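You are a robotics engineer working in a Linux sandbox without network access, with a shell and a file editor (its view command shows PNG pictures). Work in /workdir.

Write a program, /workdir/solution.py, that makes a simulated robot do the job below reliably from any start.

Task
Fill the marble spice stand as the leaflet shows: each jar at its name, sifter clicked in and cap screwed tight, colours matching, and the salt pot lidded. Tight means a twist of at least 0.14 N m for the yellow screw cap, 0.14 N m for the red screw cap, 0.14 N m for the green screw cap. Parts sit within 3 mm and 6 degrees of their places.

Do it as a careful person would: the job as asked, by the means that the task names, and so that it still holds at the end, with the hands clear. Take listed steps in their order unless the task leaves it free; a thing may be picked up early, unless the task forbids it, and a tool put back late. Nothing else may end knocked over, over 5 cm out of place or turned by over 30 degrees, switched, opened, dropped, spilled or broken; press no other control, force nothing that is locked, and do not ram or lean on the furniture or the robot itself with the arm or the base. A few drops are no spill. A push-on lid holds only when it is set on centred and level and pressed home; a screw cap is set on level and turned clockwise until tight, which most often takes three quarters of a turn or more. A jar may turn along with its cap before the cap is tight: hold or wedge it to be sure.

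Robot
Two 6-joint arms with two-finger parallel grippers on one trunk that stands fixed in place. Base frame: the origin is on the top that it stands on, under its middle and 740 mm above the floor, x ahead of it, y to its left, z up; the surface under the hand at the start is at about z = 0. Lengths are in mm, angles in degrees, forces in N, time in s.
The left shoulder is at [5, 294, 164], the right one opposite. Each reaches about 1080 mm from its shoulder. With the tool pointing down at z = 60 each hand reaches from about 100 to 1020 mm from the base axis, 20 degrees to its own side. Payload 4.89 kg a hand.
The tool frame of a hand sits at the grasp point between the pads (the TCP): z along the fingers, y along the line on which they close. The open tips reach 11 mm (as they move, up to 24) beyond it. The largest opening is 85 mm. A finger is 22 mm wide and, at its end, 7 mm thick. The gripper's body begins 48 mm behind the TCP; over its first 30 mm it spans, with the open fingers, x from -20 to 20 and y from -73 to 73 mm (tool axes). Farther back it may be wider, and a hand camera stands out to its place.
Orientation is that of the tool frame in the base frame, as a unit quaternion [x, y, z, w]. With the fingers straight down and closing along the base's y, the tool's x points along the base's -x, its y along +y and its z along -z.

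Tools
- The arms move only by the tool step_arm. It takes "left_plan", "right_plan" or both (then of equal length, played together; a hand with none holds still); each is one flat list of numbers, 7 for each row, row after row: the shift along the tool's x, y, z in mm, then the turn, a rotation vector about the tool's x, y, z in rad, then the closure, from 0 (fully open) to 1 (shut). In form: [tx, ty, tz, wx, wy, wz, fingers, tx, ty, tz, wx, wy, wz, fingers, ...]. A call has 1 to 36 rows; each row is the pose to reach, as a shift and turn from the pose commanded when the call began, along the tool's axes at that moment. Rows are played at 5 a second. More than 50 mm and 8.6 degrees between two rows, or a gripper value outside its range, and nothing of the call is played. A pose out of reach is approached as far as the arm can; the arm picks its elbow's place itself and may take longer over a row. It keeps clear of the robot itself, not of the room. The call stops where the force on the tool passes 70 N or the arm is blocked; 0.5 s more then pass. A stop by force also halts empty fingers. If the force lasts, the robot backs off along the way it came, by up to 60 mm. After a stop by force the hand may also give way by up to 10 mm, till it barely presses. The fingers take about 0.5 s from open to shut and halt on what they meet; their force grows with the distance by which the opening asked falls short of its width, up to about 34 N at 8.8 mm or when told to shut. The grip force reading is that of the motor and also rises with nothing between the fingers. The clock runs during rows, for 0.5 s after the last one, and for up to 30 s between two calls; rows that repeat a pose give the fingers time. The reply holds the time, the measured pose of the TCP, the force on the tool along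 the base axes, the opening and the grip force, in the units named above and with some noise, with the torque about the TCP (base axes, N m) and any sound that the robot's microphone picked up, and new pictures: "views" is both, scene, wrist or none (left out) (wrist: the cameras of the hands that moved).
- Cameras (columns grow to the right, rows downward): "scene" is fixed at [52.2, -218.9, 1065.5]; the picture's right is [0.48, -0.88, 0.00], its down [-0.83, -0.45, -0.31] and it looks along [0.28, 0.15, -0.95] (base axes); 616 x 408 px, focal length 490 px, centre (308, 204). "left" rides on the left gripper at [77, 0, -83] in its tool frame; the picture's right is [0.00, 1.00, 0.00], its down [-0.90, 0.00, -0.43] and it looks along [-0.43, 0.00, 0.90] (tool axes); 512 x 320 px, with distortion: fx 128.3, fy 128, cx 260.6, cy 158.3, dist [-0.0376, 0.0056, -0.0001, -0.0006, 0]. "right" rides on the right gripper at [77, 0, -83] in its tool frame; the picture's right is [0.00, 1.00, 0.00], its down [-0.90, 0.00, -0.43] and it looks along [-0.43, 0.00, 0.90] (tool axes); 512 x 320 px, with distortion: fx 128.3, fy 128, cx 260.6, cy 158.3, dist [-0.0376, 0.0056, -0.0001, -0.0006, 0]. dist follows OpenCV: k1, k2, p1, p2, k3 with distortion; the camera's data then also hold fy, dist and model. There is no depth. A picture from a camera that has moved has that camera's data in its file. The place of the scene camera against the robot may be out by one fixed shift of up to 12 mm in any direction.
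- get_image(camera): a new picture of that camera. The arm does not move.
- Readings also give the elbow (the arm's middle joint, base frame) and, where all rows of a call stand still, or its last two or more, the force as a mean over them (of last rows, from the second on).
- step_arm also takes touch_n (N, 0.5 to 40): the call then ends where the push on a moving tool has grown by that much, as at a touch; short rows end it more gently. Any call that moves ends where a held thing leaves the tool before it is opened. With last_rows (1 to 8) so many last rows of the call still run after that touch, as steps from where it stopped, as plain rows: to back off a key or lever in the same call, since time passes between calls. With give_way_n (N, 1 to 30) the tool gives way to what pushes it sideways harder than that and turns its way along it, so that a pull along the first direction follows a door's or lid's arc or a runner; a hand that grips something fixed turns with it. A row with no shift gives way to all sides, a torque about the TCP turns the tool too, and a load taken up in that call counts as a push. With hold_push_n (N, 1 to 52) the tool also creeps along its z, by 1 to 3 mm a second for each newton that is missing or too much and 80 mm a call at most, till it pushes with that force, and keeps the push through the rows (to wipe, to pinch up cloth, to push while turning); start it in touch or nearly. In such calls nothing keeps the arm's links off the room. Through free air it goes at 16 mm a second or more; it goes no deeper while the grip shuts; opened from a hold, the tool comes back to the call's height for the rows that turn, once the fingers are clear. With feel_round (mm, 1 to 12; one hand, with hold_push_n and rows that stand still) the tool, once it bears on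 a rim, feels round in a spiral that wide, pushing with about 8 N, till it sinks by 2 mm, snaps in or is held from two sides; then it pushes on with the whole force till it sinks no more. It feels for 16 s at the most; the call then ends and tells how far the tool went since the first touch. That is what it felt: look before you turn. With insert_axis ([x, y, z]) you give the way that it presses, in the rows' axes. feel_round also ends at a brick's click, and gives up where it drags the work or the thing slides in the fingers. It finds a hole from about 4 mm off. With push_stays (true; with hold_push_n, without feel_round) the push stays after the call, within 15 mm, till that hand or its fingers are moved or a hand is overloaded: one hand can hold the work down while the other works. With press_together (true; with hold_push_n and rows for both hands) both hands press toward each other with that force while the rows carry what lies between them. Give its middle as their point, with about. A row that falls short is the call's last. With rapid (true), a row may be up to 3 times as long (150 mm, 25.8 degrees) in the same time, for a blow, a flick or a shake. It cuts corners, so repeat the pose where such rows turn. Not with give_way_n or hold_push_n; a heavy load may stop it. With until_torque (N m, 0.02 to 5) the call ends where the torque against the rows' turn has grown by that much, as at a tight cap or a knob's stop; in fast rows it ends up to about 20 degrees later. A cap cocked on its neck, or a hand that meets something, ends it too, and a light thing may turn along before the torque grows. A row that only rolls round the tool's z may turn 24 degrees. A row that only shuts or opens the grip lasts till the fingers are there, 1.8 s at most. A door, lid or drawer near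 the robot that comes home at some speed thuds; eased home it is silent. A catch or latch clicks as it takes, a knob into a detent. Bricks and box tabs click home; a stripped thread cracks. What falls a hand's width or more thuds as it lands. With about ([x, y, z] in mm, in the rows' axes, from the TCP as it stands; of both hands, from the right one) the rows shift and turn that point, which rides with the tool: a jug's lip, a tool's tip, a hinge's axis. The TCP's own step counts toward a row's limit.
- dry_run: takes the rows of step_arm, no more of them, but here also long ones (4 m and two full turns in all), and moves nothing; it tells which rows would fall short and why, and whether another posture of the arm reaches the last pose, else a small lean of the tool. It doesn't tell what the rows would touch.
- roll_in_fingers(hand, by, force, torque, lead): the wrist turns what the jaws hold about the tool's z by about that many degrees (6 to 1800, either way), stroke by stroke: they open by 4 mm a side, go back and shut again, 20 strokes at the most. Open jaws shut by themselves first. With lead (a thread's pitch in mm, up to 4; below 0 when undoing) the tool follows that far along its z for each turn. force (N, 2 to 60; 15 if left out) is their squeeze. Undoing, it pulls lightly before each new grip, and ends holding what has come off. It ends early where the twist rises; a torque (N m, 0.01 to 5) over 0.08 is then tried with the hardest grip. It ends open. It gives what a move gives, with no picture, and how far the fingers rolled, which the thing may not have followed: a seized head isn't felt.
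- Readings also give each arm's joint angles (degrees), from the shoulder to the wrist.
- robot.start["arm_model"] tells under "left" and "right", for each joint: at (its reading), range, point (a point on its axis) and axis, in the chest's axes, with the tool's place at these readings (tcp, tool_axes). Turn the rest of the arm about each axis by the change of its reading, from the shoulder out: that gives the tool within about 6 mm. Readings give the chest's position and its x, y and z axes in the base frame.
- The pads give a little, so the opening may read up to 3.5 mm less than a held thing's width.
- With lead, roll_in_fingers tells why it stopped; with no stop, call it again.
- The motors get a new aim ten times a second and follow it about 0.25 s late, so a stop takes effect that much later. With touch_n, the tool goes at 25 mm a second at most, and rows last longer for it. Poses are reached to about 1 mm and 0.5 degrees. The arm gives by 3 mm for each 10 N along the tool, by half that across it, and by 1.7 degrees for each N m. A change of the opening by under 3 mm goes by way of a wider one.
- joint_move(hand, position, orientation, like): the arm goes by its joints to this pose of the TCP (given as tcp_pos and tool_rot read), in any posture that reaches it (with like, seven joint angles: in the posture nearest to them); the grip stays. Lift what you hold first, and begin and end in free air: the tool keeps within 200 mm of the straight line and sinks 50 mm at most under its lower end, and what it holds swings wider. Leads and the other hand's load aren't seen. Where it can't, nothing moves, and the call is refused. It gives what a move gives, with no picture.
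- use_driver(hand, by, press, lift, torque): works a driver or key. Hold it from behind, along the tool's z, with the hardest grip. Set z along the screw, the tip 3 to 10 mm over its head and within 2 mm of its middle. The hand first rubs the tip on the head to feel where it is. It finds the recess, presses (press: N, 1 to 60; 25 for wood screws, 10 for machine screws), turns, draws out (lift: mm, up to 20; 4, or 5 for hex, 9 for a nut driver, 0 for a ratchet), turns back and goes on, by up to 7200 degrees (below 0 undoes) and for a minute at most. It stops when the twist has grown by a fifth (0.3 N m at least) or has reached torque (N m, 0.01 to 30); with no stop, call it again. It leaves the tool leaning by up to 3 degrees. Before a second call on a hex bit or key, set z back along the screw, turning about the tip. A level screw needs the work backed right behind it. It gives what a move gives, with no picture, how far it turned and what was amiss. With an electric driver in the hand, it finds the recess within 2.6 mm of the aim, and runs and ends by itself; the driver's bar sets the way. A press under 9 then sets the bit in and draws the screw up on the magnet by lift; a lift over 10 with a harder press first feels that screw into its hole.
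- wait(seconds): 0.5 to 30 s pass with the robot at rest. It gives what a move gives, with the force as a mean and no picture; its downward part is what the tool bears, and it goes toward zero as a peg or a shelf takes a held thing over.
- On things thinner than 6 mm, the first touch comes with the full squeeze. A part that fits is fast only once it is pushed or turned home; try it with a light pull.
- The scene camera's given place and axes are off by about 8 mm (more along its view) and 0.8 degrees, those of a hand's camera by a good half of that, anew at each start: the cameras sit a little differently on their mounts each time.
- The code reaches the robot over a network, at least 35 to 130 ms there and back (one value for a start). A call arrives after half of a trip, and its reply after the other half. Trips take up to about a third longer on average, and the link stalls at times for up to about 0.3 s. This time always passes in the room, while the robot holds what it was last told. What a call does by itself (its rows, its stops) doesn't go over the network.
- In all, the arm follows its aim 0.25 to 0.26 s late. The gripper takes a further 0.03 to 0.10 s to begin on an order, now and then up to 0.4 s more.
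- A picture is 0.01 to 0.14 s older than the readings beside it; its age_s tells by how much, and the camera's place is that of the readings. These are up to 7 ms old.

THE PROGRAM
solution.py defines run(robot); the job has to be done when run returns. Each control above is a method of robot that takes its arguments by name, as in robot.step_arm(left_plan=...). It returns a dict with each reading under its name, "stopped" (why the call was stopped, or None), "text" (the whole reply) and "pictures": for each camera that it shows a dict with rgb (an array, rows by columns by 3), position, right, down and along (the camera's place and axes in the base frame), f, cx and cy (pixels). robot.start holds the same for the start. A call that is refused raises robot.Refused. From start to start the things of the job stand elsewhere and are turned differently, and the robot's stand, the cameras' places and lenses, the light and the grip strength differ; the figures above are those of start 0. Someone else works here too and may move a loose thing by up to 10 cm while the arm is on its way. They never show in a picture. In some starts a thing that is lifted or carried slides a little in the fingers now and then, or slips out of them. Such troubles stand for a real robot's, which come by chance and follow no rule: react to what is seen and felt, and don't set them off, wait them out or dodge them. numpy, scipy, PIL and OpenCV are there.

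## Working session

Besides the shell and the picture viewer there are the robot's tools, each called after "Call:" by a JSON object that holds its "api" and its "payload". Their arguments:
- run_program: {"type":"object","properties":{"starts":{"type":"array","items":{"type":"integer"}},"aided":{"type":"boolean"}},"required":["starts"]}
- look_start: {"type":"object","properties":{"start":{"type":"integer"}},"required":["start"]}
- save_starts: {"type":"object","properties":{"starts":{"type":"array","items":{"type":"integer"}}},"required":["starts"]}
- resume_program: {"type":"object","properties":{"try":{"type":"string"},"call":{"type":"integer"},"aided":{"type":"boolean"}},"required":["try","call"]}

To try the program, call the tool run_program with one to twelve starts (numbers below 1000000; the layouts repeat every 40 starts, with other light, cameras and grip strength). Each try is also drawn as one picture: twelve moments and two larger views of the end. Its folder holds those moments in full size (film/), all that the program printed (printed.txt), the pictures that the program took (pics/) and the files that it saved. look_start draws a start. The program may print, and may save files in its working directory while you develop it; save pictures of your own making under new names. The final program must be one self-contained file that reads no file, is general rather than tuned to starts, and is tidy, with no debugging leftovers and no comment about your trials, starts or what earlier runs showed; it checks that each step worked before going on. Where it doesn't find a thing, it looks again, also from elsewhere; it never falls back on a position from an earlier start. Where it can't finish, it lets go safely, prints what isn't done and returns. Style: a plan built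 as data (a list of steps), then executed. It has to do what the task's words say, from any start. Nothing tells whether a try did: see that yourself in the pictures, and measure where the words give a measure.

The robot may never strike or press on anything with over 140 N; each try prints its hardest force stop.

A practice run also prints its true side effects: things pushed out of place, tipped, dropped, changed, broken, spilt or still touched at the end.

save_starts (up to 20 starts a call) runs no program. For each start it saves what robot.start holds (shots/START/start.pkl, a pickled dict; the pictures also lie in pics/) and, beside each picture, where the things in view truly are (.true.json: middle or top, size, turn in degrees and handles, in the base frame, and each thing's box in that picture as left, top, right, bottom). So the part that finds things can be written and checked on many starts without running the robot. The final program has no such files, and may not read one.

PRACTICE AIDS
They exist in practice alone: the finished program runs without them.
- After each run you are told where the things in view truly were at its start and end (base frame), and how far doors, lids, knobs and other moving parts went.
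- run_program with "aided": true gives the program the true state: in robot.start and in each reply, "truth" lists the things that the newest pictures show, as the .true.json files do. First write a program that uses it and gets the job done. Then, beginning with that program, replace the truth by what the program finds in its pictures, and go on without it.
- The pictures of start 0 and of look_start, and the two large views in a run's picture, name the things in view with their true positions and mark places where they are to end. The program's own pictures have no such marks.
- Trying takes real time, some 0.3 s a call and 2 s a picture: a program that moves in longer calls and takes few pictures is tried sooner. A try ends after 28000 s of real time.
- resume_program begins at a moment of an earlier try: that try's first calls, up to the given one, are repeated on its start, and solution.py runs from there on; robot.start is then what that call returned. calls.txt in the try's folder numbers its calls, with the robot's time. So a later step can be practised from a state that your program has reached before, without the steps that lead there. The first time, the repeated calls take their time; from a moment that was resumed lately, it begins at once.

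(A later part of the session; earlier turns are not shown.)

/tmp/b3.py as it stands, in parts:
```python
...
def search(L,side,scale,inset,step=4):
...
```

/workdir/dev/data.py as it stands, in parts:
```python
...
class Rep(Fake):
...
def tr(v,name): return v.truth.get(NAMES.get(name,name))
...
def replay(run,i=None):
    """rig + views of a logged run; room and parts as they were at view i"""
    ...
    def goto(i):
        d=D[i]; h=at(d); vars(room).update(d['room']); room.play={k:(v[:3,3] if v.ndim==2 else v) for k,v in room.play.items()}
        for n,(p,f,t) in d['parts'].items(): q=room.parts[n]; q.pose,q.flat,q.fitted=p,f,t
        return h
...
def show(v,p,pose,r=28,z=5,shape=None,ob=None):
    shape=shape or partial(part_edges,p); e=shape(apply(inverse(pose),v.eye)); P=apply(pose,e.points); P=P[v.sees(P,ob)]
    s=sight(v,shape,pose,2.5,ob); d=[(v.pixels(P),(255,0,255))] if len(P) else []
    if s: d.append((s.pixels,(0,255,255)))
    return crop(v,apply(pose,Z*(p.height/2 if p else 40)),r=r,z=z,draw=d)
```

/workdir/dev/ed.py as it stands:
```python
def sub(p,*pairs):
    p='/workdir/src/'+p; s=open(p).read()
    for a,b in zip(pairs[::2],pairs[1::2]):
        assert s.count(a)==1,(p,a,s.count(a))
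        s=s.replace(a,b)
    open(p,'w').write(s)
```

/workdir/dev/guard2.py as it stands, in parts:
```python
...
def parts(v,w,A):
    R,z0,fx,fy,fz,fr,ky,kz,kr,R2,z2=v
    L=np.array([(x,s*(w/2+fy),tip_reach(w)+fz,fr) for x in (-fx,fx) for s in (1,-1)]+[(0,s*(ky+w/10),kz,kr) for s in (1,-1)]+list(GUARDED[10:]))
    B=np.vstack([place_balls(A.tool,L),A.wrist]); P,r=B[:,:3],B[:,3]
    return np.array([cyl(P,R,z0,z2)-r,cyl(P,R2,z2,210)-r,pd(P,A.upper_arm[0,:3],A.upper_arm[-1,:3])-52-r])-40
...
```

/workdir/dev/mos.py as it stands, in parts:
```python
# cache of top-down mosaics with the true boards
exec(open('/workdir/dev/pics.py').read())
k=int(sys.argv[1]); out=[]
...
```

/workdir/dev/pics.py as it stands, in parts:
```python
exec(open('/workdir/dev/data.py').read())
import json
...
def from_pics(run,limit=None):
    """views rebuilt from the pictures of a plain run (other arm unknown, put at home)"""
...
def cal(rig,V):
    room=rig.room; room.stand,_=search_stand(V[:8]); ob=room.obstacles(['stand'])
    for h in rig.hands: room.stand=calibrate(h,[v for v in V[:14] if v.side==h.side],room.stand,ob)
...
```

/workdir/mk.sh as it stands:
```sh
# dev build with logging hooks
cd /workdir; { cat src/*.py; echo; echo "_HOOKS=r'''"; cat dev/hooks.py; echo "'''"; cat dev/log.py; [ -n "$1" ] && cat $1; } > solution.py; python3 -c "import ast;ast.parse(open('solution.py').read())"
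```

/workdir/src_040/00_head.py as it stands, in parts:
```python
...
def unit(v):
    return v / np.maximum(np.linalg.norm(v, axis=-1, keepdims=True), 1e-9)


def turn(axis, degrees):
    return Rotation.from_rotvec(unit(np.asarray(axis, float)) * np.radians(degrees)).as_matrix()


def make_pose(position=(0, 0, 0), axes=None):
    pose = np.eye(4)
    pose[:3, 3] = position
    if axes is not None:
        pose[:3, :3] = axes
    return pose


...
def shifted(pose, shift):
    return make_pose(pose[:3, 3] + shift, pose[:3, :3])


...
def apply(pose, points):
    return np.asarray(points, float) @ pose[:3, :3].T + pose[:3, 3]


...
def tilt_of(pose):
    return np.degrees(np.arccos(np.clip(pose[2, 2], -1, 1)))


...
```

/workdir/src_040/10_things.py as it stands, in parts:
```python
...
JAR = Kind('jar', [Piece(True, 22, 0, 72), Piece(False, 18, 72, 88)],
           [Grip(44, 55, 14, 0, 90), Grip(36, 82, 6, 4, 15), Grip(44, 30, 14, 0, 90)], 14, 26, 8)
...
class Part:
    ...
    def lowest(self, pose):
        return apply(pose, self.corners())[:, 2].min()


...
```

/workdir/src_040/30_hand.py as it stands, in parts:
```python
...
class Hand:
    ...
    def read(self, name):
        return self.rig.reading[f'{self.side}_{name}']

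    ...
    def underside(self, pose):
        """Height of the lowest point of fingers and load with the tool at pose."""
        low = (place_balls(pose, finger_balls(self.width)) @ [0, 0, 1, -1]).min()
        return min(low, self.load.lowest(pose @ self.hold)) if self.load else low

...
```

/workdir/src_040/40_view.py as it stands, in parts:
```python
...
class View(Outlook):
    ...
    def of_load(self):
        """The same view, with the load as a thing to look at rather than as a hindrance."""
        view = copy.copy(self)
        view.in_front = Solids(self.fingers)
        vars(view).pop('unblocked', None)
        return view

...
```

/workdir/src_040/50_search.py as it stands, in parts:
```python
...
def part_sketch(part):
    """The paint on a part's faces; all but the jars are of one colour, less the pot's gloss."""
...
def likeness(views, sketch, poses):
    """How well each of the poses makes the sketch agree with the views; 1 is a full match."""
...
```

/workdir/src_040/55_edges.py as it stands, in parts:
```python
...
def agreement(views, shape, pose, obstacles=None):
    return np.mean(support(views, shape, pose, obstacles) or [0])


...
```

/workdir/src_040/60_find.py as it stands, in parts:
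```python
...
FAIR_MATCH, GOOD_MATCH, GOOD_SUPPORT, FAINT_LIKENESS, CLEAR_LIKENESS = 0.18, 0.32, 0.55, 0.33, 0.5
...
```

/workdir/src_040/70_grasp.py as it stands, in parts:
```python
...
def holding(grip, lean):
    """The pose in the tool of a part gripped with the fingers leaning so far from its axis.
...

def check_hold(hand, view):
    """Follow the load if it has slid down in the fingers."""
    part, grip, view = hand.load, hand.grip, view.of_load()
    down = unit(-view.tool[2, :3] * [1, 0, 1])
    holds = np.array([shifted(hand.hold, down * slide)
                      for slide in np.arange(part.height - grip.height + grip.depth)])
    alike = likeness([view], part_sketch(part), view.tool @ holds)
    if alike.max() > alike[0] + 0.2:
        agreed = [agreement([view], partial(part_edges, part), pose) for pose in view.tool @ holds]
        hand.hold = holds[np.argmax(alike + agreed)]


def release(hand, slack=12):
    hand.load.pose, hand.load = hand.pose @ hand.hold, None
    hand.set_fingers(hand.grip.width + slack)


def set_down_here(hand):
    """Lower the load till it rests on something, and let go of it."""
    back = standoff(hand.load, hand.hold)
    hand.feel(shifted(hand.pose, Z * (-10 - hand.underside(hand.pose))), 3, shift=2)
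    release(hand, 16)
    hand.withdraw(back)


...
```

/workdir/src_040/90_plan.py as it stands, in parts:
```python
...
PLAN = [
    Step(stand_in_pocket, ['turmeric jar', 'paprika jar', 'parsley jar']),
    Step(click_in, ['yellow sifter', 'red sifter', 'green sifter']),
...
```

View /tmp/m.png

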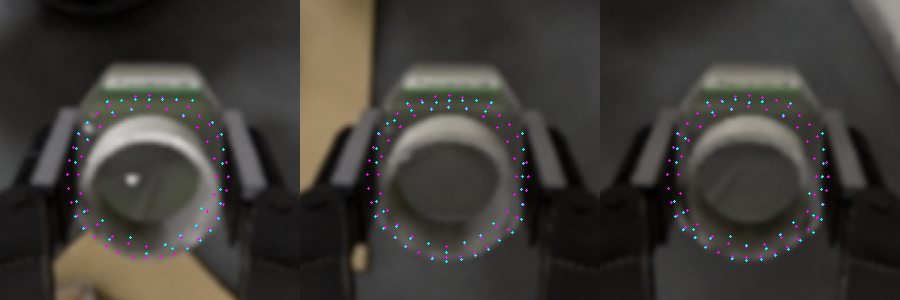

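```bash
cd /workdir/dev && cat > /tmp/a.py <<'E'
exec(open('/workdir/dev/pics.py').read())
rig,V=from_pics('040_start463',34); cal(rig,V); room=rig.room
part=room.parts['parsley jar']; grip=JAR.grips[0]; hand=rig.left; ims=[]
np.set_printoptions(linewidth=220)
for i in (24,25,26):
    v=V[i]
    h0=min((holding(grip,l) for l in (30,-30)),key=lambda h:tilt_of(v.tool@h))
    hand.load,hand.hold,hand.grip,hand.width=part,h0,grip,44
    rig.robot.put('left',v.tool); rig.reading.update(rig.robot.st)
    view=v.of_load()
    g=apply(h0,Z*grip.height)
    opts=list(itertools.product(range(-24,25,2),range(-6,31,2),range(-30,31,10)))
    holds=np.array([make_pose(g+(x,0,z),turn(Y,a))@make_pose(-g)@h0 for x,z,a in opts])
    alike = likeness([view], part_sketch(part), view.tool @ holds)
    top=np.argsort(-alike)[:60]
    agreed = np.array([agreement([view], partial(part_edges, part), pose) for pose in view.tool @ holds[top]])
    b=np.argsort(-(alike[top]+agreed))[:4]
    print(tilt_of(v.tool@h0),(-view.tool[2,:3]).round(2),[(opts[top[k]],round(alike[top[k]],2),round(agreed[k],2)) for k in b])
    ims.append(show(view,part,view.tool@holds[top[b[0]]],r=50,z=3))
cv2.imwrite('/tmp/m.png',np.hstack(ims)[...,::-1])
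E
python3 /tmp/a.py
```

```text
0.3223682464010985 [-0.5   0.    0.87] [((-12, 22, 20), np.float64(0.76), np.float64(0.4)), ((-16, 30, 20), np.float64(0.76), np.float64(0.39)), ((-14, 26, 20), np.float64(0.76), np.float64(0.36)), ((-6, 14, 30), np.float64(0.73), np.float64(0.38))]
0.2513199961383585 [-0.5   0.    0.87] [((-6, 12, 20), np.float64(0.58), np.float64(0.41)), ((-16, 30, 20), np.float64(0.66), np.float64(0.33)), ((-8, 14, 20), np.float64(0.58), np.float64(0.4)), ((-12, 22, 20), np.float64(0.61), np.float64(0.36))]
0.6543007234821656 [-0.49  0.    0.87] [((-6, 12, 20), np.float64(0.58), np.float64(0.55)), ((-4, 8, 20), np.float64(0.62), np.float64(0.42)), ((-10, 20, 20), np.float64(0.51), np.float64(0.49)), ((-12, 22, 20), np.float64(0.56), np.float64(0.4))]
```

View /tmp/m.png

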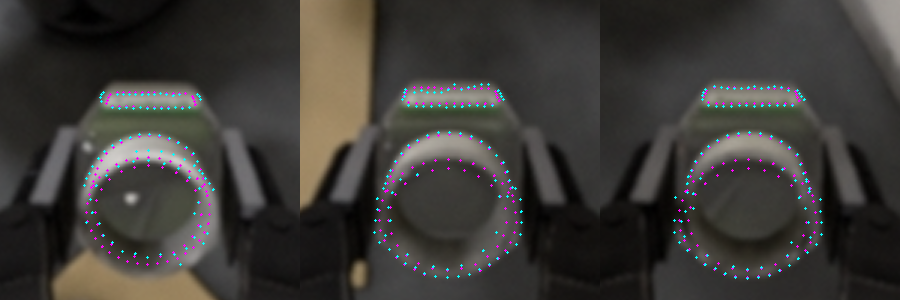

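```bash
cd /workdir; python3 - <<'E'
import re,glob
n=0
for f in sorted(glob.glob('runs/0[23]*_start*/log.txt')):
    seen=False; L=open(f).read().split('\n')
    for k,l in enumerate(L):
        if ' take ' in l and 'grip' in l: take=l.split('take')[1]; seen=False; n+=1
        if '=====' in l: name=l.split('= ')[-1]
        m=re.search(r'check_hold (v\d+) err \[(.*?)\] tilt ([\d.]+)/(\d+)',l)
        if m and not seen:
            e=[float(x) for x in m[2].split()]
            if max(map(abs,e))>3.5 or abs(float(m[3])-float(m[4]))>3:
                print(f[5:-8],name,m[1],e,m[3],m[4],re.sub(r'open \d+ | yaw.*','',take)); seen=True
print(n)
E
```

```text
023_start17 parsley jar v24 [-0.6, -0.2, 3.6] 0.0 0  left grip 44 lean 0 tooltilt 0
023_start18 red sifter v55 [0.1, -0.1, -1.1] 0.0 4  right grip 36 lean 30 tooltilt 30
023_start18 green sifter v77 [1.0, 1.1, -0.4] 0.0 4  right grip 36 lean 0 tooltilt 0
023_start24 red sifter v55 [0.4, 0.2, -2.3] 33.4 41  right grip 36 lean 40 tooltilt 23
023_start25 green sifter v76 [0.3, 0.4, -1.5] 0.1 5  right grip 36 lean 0 tooltilt 0
023_start25 yellow cap v88 [0.5, -0.4, -1.9] 14.7 18  right grip 44 lean 0 tooltilt 15
023_start29 green sifter v81 [-0.3, 0.5, -0.8] 0.3 4  right grip 36 lean 0 tooltilt 0
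023_start29 green cap v100 [-0.0, -0.9, -6.1] 0.6 0  right grip 44 lean 0 tooltilt 0
023_start31 green sifter v72 [0.2, 0.4, -0.5] 0.0 4  right grip 36 lean 0 tooltilt 0
029_start8 red sifter v28 [-0.6, -0.8, -0.4] 20.6 24  right grip 36 lean 15 tooltilt 6
032_start34 red sifter v55 [0.1, -0.2, -1.2] 15.0 21  right grip 36 lean 40 tooltilt 32
032_start48 yellow sifter v56 [-0.2, -0.0, -0.1] 18.6 24  right grip 36 lean 30 tooltilt 16
032_start62 red sifter v55 [0.0, -1.1, -0.4] 0.0 4  right grip 36 lean 0 tooltilt 0
032_start70 red sifter v50 [-0.3, 0.4, -1.3] 0.0 4  right grip 36 lean 30 tooltilt 30
033_start52 yellow sifter v198 [0.9, -0.3, -0.5] 0.0 5  right grip 36 lean 15 tooltilt 15
033_start64 parsley jar v45 [3.1, 1.0, 21.9] 90.3 62  left grip 36 lean 90 tooltilt 15
033_start64 turmeric jar v55 [0.1, -3.4, 6.6] 88.4 50  left grip 44 lean 50 tooltilt 40
034_start322 yellow cap v94 [-0.5, -0.8, -6.5] 0.3 1  right grip 44 lean 0 tooltilt 0
034_start322 yellow cap v103 [-0.3, -0.0, -6.3] 0.3 0  right grip 44 lean 0 tooltilt 0
034_start341 green sifter v98 [0.1, 0.0, -0.7] 19.8 23  right grip 36 lean 30 tooltilt 16
034_start344 red sifter v59 [0.1, 0.4, -1.4] 33.8 37  left grip 36 lean 40 tooltilt 7
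036_start413 paprika jar v79 [0.7, 0.3, 2.8] 90.5 87  left grip 44 lean 75 tooltilt 15
036_start413 red cap v144 [-0.2, -0.3, -4.8] 0.3 0  right grip 44 lean 0 tooltilt 0
036_start417 turmeric jar v31 [0.2, 0.3, -1.0] 0.2 4  left grip 44 lean 0 tooltilt 0
036_start417 green cap v79 [-0.4, -0.3, -5.1] 0.4 1  right grip 44 lean 0 tooltilt 0
036_start419 paprika jar v43 [-0.5, -0.7, -3.0] 0.0 8  left grip 44 lean 0 tooltilt 0
036_start420 green cap v90 [-0.3, -0.1, -6.2] 0.1 0  right grip 44 lean 0 tooltilt 0
036_start420 salt pot lid v108 [-1.5, -0.3, -1.0] 0.1 4  right grip 18 lean 0 tooltilt 0
036_start421 green sifter v73 [-0.5, -0.1, -1.7] 17.4 24  right grip 36 lean 30 tooltilt 20
037_start424 red sifter v55 [-0.8, 0.3, -1.6] 39.5 34  left grip 36 lean 40 tooltilt 2
037_start426 salt pot lid v112 [-0.5, -0.1, -4.8] 0.1 0  right grip 18 lean 0 tooltilt 0
037_start429 salt pot v97 [1.0, -0.0, -3.9] 0.6 1  left grip 44 lean 0 tooltilt 0
037_start433 yellow cap v94 [-0.1, 0.6, -1.3] 18.8 13  right grip 44 lean 15 tooltilt 4
037_start434 red sifter v55 [0.3, -0.4, -1.3] 13.7 20  right grip 36 lean 40 tooltilt 33
038_start437 yellow sifter v79 [-0.7, -0.5, -1.5] 0.1 5  right grip 36 lean 0 tooltilt 0
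038_start441 parsley jar v24 [0.7, -0.9, 7.4] 0.2 2  left grip 44 lean 30 tooltilt 30
038_start441 yellow sifter v50 [0.6, 0.6, -0.4] 26.3 23  right grip 36 lean 40 tooltilt 23
038_start446 red sifter v55 [-0.3, -0.5, -1.1] 28.1 25  right grip 36 lean 30 tooltilt 15
039_start449 green sifter v67 [0.6, 0.0, -1.6] 0.0 4  right grip 36 lean 0 tooltilt 0
039_start451 red sifter v45 [0.8, -0.5, -0.6] 35.8 29  left grip 36 lean 30 tooltilt 21
039_start453 red sifter v83 [0.3, -1.3, -1.1] 0.1 4  right grip 36 lean 0 tooltilt 0
039_start454 salt pot lid v108 [-0.9, -0.4, -5.2] 0.0 0  right grip 18 lean 0 tooltilt 0
039_start455 red sifter v67 [-0.1, 0.2, -0.9] 18.7 25  right grip 36 lean 40 tooltilt 31
1440
```

```bash
cd /workdir && python3 - <<'E'
exec(open('dev/ed.py').read())
sub('70_grasp.py','''def check_hold(hand, view):
    """Follow the load if it has slid down in the fingers."""
    part, grip, view = hand.load, hand.grip, view.of_load()
    down = unit(-view.tool[2, :3] * [1, 0, 1])
    holds = np.array([shifted(hand.hold, down * slide)
                      for slide in np.arange(part.height - grip.height + grip.depth)])
    alike = likeness([view], part_sketch(part), view.tool @ holds)
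    if alike.max() > alike[0] + 0.2:
        agreed = [agreement([view], partial(part_edges, part), pose) for pose in view.tool @ holds]
        hand.hold = holds[np.argmax(alike + agreed)]
''','''def check_hold(hand, view):
    """Follow the load if it has slid down in the fingers, and a jar also if it has swung round."""
    part, grip, view = hand.load, hand.grip, view.of_load()
    down, pivot = unit(-view.tool[2, :3] * [1, 0, 1]), apply(hand.hold, Z * grip.height)

    def trials(swings):
        holds = np.array([make_pose(pivot + down * slide, axes) @ shifted(hand.hold, -pivot)
                          for axes in (turn(Y, swing) for swing in swings)
                          for slide in np.arange(part.height - grip.height + grip.depth)])
        return holds, likeness([view], part_sketch(part), view.tool @ holds)

    holds, alike = trials([0])
    unmoved = alike[0]
    if part.kind is JAR and alike.max() < FAINT_LIKENESS:
        swung = trials(range(-45, 46, 5))
        holds, alike = swung if swung[1].max() > CLEAR_LIKENESS else (holds, alike)
    if alike.max() > unmoved + 0.2:
        shape = partial(part_edges, part)
        hand.hold = holds[max(np.argsort(-alike)[:64], key=lambda i:
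                              alike[i] + agreement([view], shape, view.tool @ holds[i]))]
''')
E
cat > /tmp/c.py <<'E'
import sys
exec(open('/workdir/dev/data.py').read())
import time
run=sys.argv[1]; rig,V=replay(run)
for i,v in enumerate(V):
    if v.d.get('load') and 'jar' in v.d['load']:
        hand=rig.goto(i); part=hand.load
        if tr(v,part.name) is None: continue
        view=v.of_load(); h0=hand.hold
        down = unit(-view.tool[2, :3] * [1, 0, 1]); grip=hand.grip
        a=likeness([view],part_sketch(part),view.tool@np.array([shifted(h0,down*s) for s in np.arange(part.height - grip.height + grip.depth)])).max()
        t=time.time(); check_hold(hand,v); t=time.time()-t
        T=tr(v,part.name); p=v.tool@hand.hold
        print(run,i,round(a,2),'tilt0',round(tilt_of(v.tool@h0)),'est',round(tilt_of(p)),'true',T['tilt'],'dz',round(apply(p,Z*44)[2]-T['centre'][2],1),'t',round(t,1))
E
cd dev && ls ../runs | grep "^03[2-46-9]_" | OMP_NUM_THREADS=1 xargs -P $(nproc) -n1 python3 /tmp/c.py > /tmp/c.txt 2>/tmp/c.err; wc -l /tmp/c.txt; tail -3 /tmp/c.err; awk '$3<0.45 || ($7-$9)^2>25' /tmp/c.txt | sort | head -40
```

```text
576 /tmp/c.txt
                           ~~~~~~^^^^^
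  File "<string>", line 34, in replay
FileNotFoundError: [Errno 2] No such file or directory: '/workdir/runs/033_start60/data.pkl'
032_start33 23 0.3 tilt0 0 est 0 true 0 dz -0.3 t 0.1
032_start59 24 0.26 tilt0 0 est 0 true 0 dz -0.3 t 0.0
032_start70 24 0.23 tilt0 0 est 0 true 0 dz 0.5 t 0.0
033_start45 28 0.22 tilt0 0 est 0 true 0 dz -0.0 t 0.1
033_start56 24 0.25 tilt0 13 est 13 true 13 dz 0.5 t 0.1
033_start56 92 0.26 tilt0 90 est 90 true 90 dz 0.1 t 0.1
033_start64 24 0.3 tilt0 0 est 0 true 0 dz 0.5 t 0.1
033_start64 45 0.09 tilt0 90 est 61 true 62 dz -0.5 t 0.2
033_start64 46 0.07 tilt0 90 est 61 true 59 dz -5.3 t 0.2
033_start64 47 0.06 tilt0 90 est 61 true 59 dz -5.1 t 0.2
033_start64 55 0.19 tilt0 88 est 48 true 50 dz -0.4 t 0.3
034_start322 24 0.23 tilt0 0 est 0 true 0 dz -0.2 t 0.0
034_start322 36 0.23 tilt0 0 est 0 true 1 dz 2.6 t 0.1
034_start332 24 0.23 tilt0 0 est 0 true 0 dz -0.6 t 0.0
034_start335 24 0.24 tilt0 0 est 0 true 0 dz 0.1 t 0.1
034_start344 40 0.17 tilt0 0 est 0 true 0 dz 0.3 t 0.1
034_start346 23 0.21 tilt0 0 est 0 true 0 dz 0.4 t 0.1
034_start355 24 0.3 tilt0 0 est 0 true 0 dz 0.4 t 0.1
036_start412 24 0.24 tilt0 0 est 0 true 0 dz -0.0 t 0.0
036_start413 24 0.18 tilt0 0 est 0 true 0 dz -0.1 t 0.1
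036_start413 43 0.37 tilt0 90 est 90 true 90 dz 0.2 t 0.0
036_start415 24 0.25 tilt0 0 est 0 true 0 dz 0.4 t 0.0
036_start416 24 0.28 tilt0 12 est 12 true 13 dz 0.5 t 0.1
036_start419 43 0.82 tilt0 0 est 0 true 8 dz -3.0 t 0.2
036_start419 44 0.77 tilt0 0 est 0 true 8 dz -3.1 t 0.0
037_start423 24 0.26 tilt0 0 est 0 true 0 dz 0.1 t 0.1
037_start424 24 0.22 tilt0 0 est 0 true 1 dz 2.8 t 0.1
037_start424 36 0.23 tilt0 0 est 0 true 0 dz 0.3 t 0.1
037_start426 23 0.27 tilt0 0 est 0 true 0 dz -0.3 t 0.0
037_start430 24 0.25 tilt0 0 est 0 true 0 dz 0.0 t 0.1
037_start433 23 0.23 tilt0 0 est 0 true 0 dz 0.3 t 0.0
038_start435 24 0.25 tilt0 0 est 0 true 0 dz -0.3 t 0.1
038_start441 24 0.16 tilt0 0 est 0 true 2 dz 7.4 t 0.1
038_start442 24 0.14 tilt0 0 est 0 true 0 dz 0.1 t 0.0
038_start442 36 0.26 tilt0 0 est 0 true 0 dz -0.3 t 0.0
038_start444 24 0.26 tilt0 11 est 11 true 12 dz 0.4 t 0.0
039_start452 24 0.24 tilt0 0 est 0 true 0 dz 0.2 t 0.0
039_start453 24 0.26 tilt0 0 est 0 true 0 dz -0.1 t 0.1
039_start455 24 0.2 tilt0 0 est 0 true 0 dz -0.1 t 0.1
039_start456 24 0.18 tilt0 13 est 13 true 12 dz 0.2 t 0.0
```

```bash
cd /workdir/dev && echo changed:; awk '($5-$7)^2>4' /tmp/c.txt; cat > /tmp/a.py <<'E'
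exec(open('/workdir/dev/pics.py').read())
rig,V=from_pics('040_start463',34); cal(rig,V); room=rig.room
part=room.parts['parsley jar']; grip=JAR.grips[0]; hand=rig.left
for i in (24,25,26):
    v=V[i]
    h0=min((holding(grip,l) for l in (30,-30)),key=lambda h:tilt_of(v.tool@h))
    hand.load,hand.hold,hand.grip,hand.width=part,h0,grip,44
    rig.robot.put('left',v.tool); rig.reading.update(rig.robot.st)
    check_hold(hand,v); print(tilt_of(v.tool@hand.hold), part.lowest(v.tool@hand.hold)-part.lowest(v.tool@h0))
E
python3 /tmp/a.py; cd ..; sh mk.sh
```

```text
changed:
033_start64 45 0.09 tilt0 90 est 61 true 62 dz -0.5 t 0.2
033_start64 46 0.07 tilt0 90 est 61 true 59 dz -5.3 t 0.2
033_start64 47 0.06 tilt0 90 est 61 true 59 dz -5.1 t 0.2
033_start64 55 0.19 tilt0 88 est 48 true 50 dz -0.4 t 0.3
19.68503703215784 -45.0762217185427
14.776788876275651 -16.706619970396574
14.366623250403403 -16.498451243099566
```

```bash
cd /workdir && python3 - <<'E'
import re
s=open('src/70_grasp.py').read()
a=s.index('    def trials(swings):'); b=s.index('def release(')
s=s[:a]+'''    def slides(swing):
        swung = make_pose(pivot, turn(Y, swing)) @ shifted(hand.hold, -pivot)
        holds = np.array([shifted(swung, down * slide)
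                          for slide in np.arange(part.height - grip.height + grip.depth)])
        return holds, likeness([view], part_sketch(part), view.tool @ holds)

    holds, alike = slides(0)
    unmoved = alike[0]
    if part.kind is JAR and alike.max() < FAINT_LIKENESS:
        best = max(map(slides, range(-45, 46, 3)), key=lambda option: option[1].max())
        holds, alike = best if best[1].max() > CLEAR_LIKENESS else (holds, alike)
    if alike.max() > unmoved + 0.2:
        agreed = [agreement([view], partial(part_edges, part), pose) for pose in view.tool @ holds]
        hand.hold = holds[np.argmax(alike + agreed)]


'''+s[b:]
s=s.replace("Z * (-10 - hand.underside(hand.pose))), 3, shift=2)","Z * (-35 - hand.underside(hand.pose))), 3, shift=2)")
open('src/70_grasp.py','w').write(s)
E
cd dev; python3 /tmp/a.py; ls ../runs | grep "^03[2-46-9]_" | OMP_NUM_THREADS=1 xargs -P $(nproc) -n1 python3 /tmp/c.py > /tmp/c.txt 2>/tmp/c.err; wc -l /tmp/c.txt; awk '($5-$7)^2>4 || $11^2>20' /tmp/c.txt; sort -k13 -n -r /tmp/c.txt | head -1
```

```text
17.685050866348845 -16.9638315164771
14.776788876275651 -16.706619970396588
17.366463966075504 -17.819154515973096
576 /tmp/c.txt
033_start64 45 0.09 tilt0 90 est 67 true 62 dz -2.9 t 0.1
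033_start64 46 0.07 tilt0 90 est 58 true 59 dz -6.9 t 0.1
033_start64 47 0.06 tilt0 90 est 58 true 59 dz -6.7 t 0.1
033_start64 55 0.19 tilt0 88 est 52 true 50 dz 0.2 t 0.3
038_start441 24 0.16 tilt0 0 est 0 true 2 dz 7.4 t 0.1
033_start64 55 0.19 tilt0 88 est 52 true 50 dz 0.2 t 0.3
```

```bash
cd /workdir; cp -r src src_041; sh mk.sh
```

```text
(no output)
```

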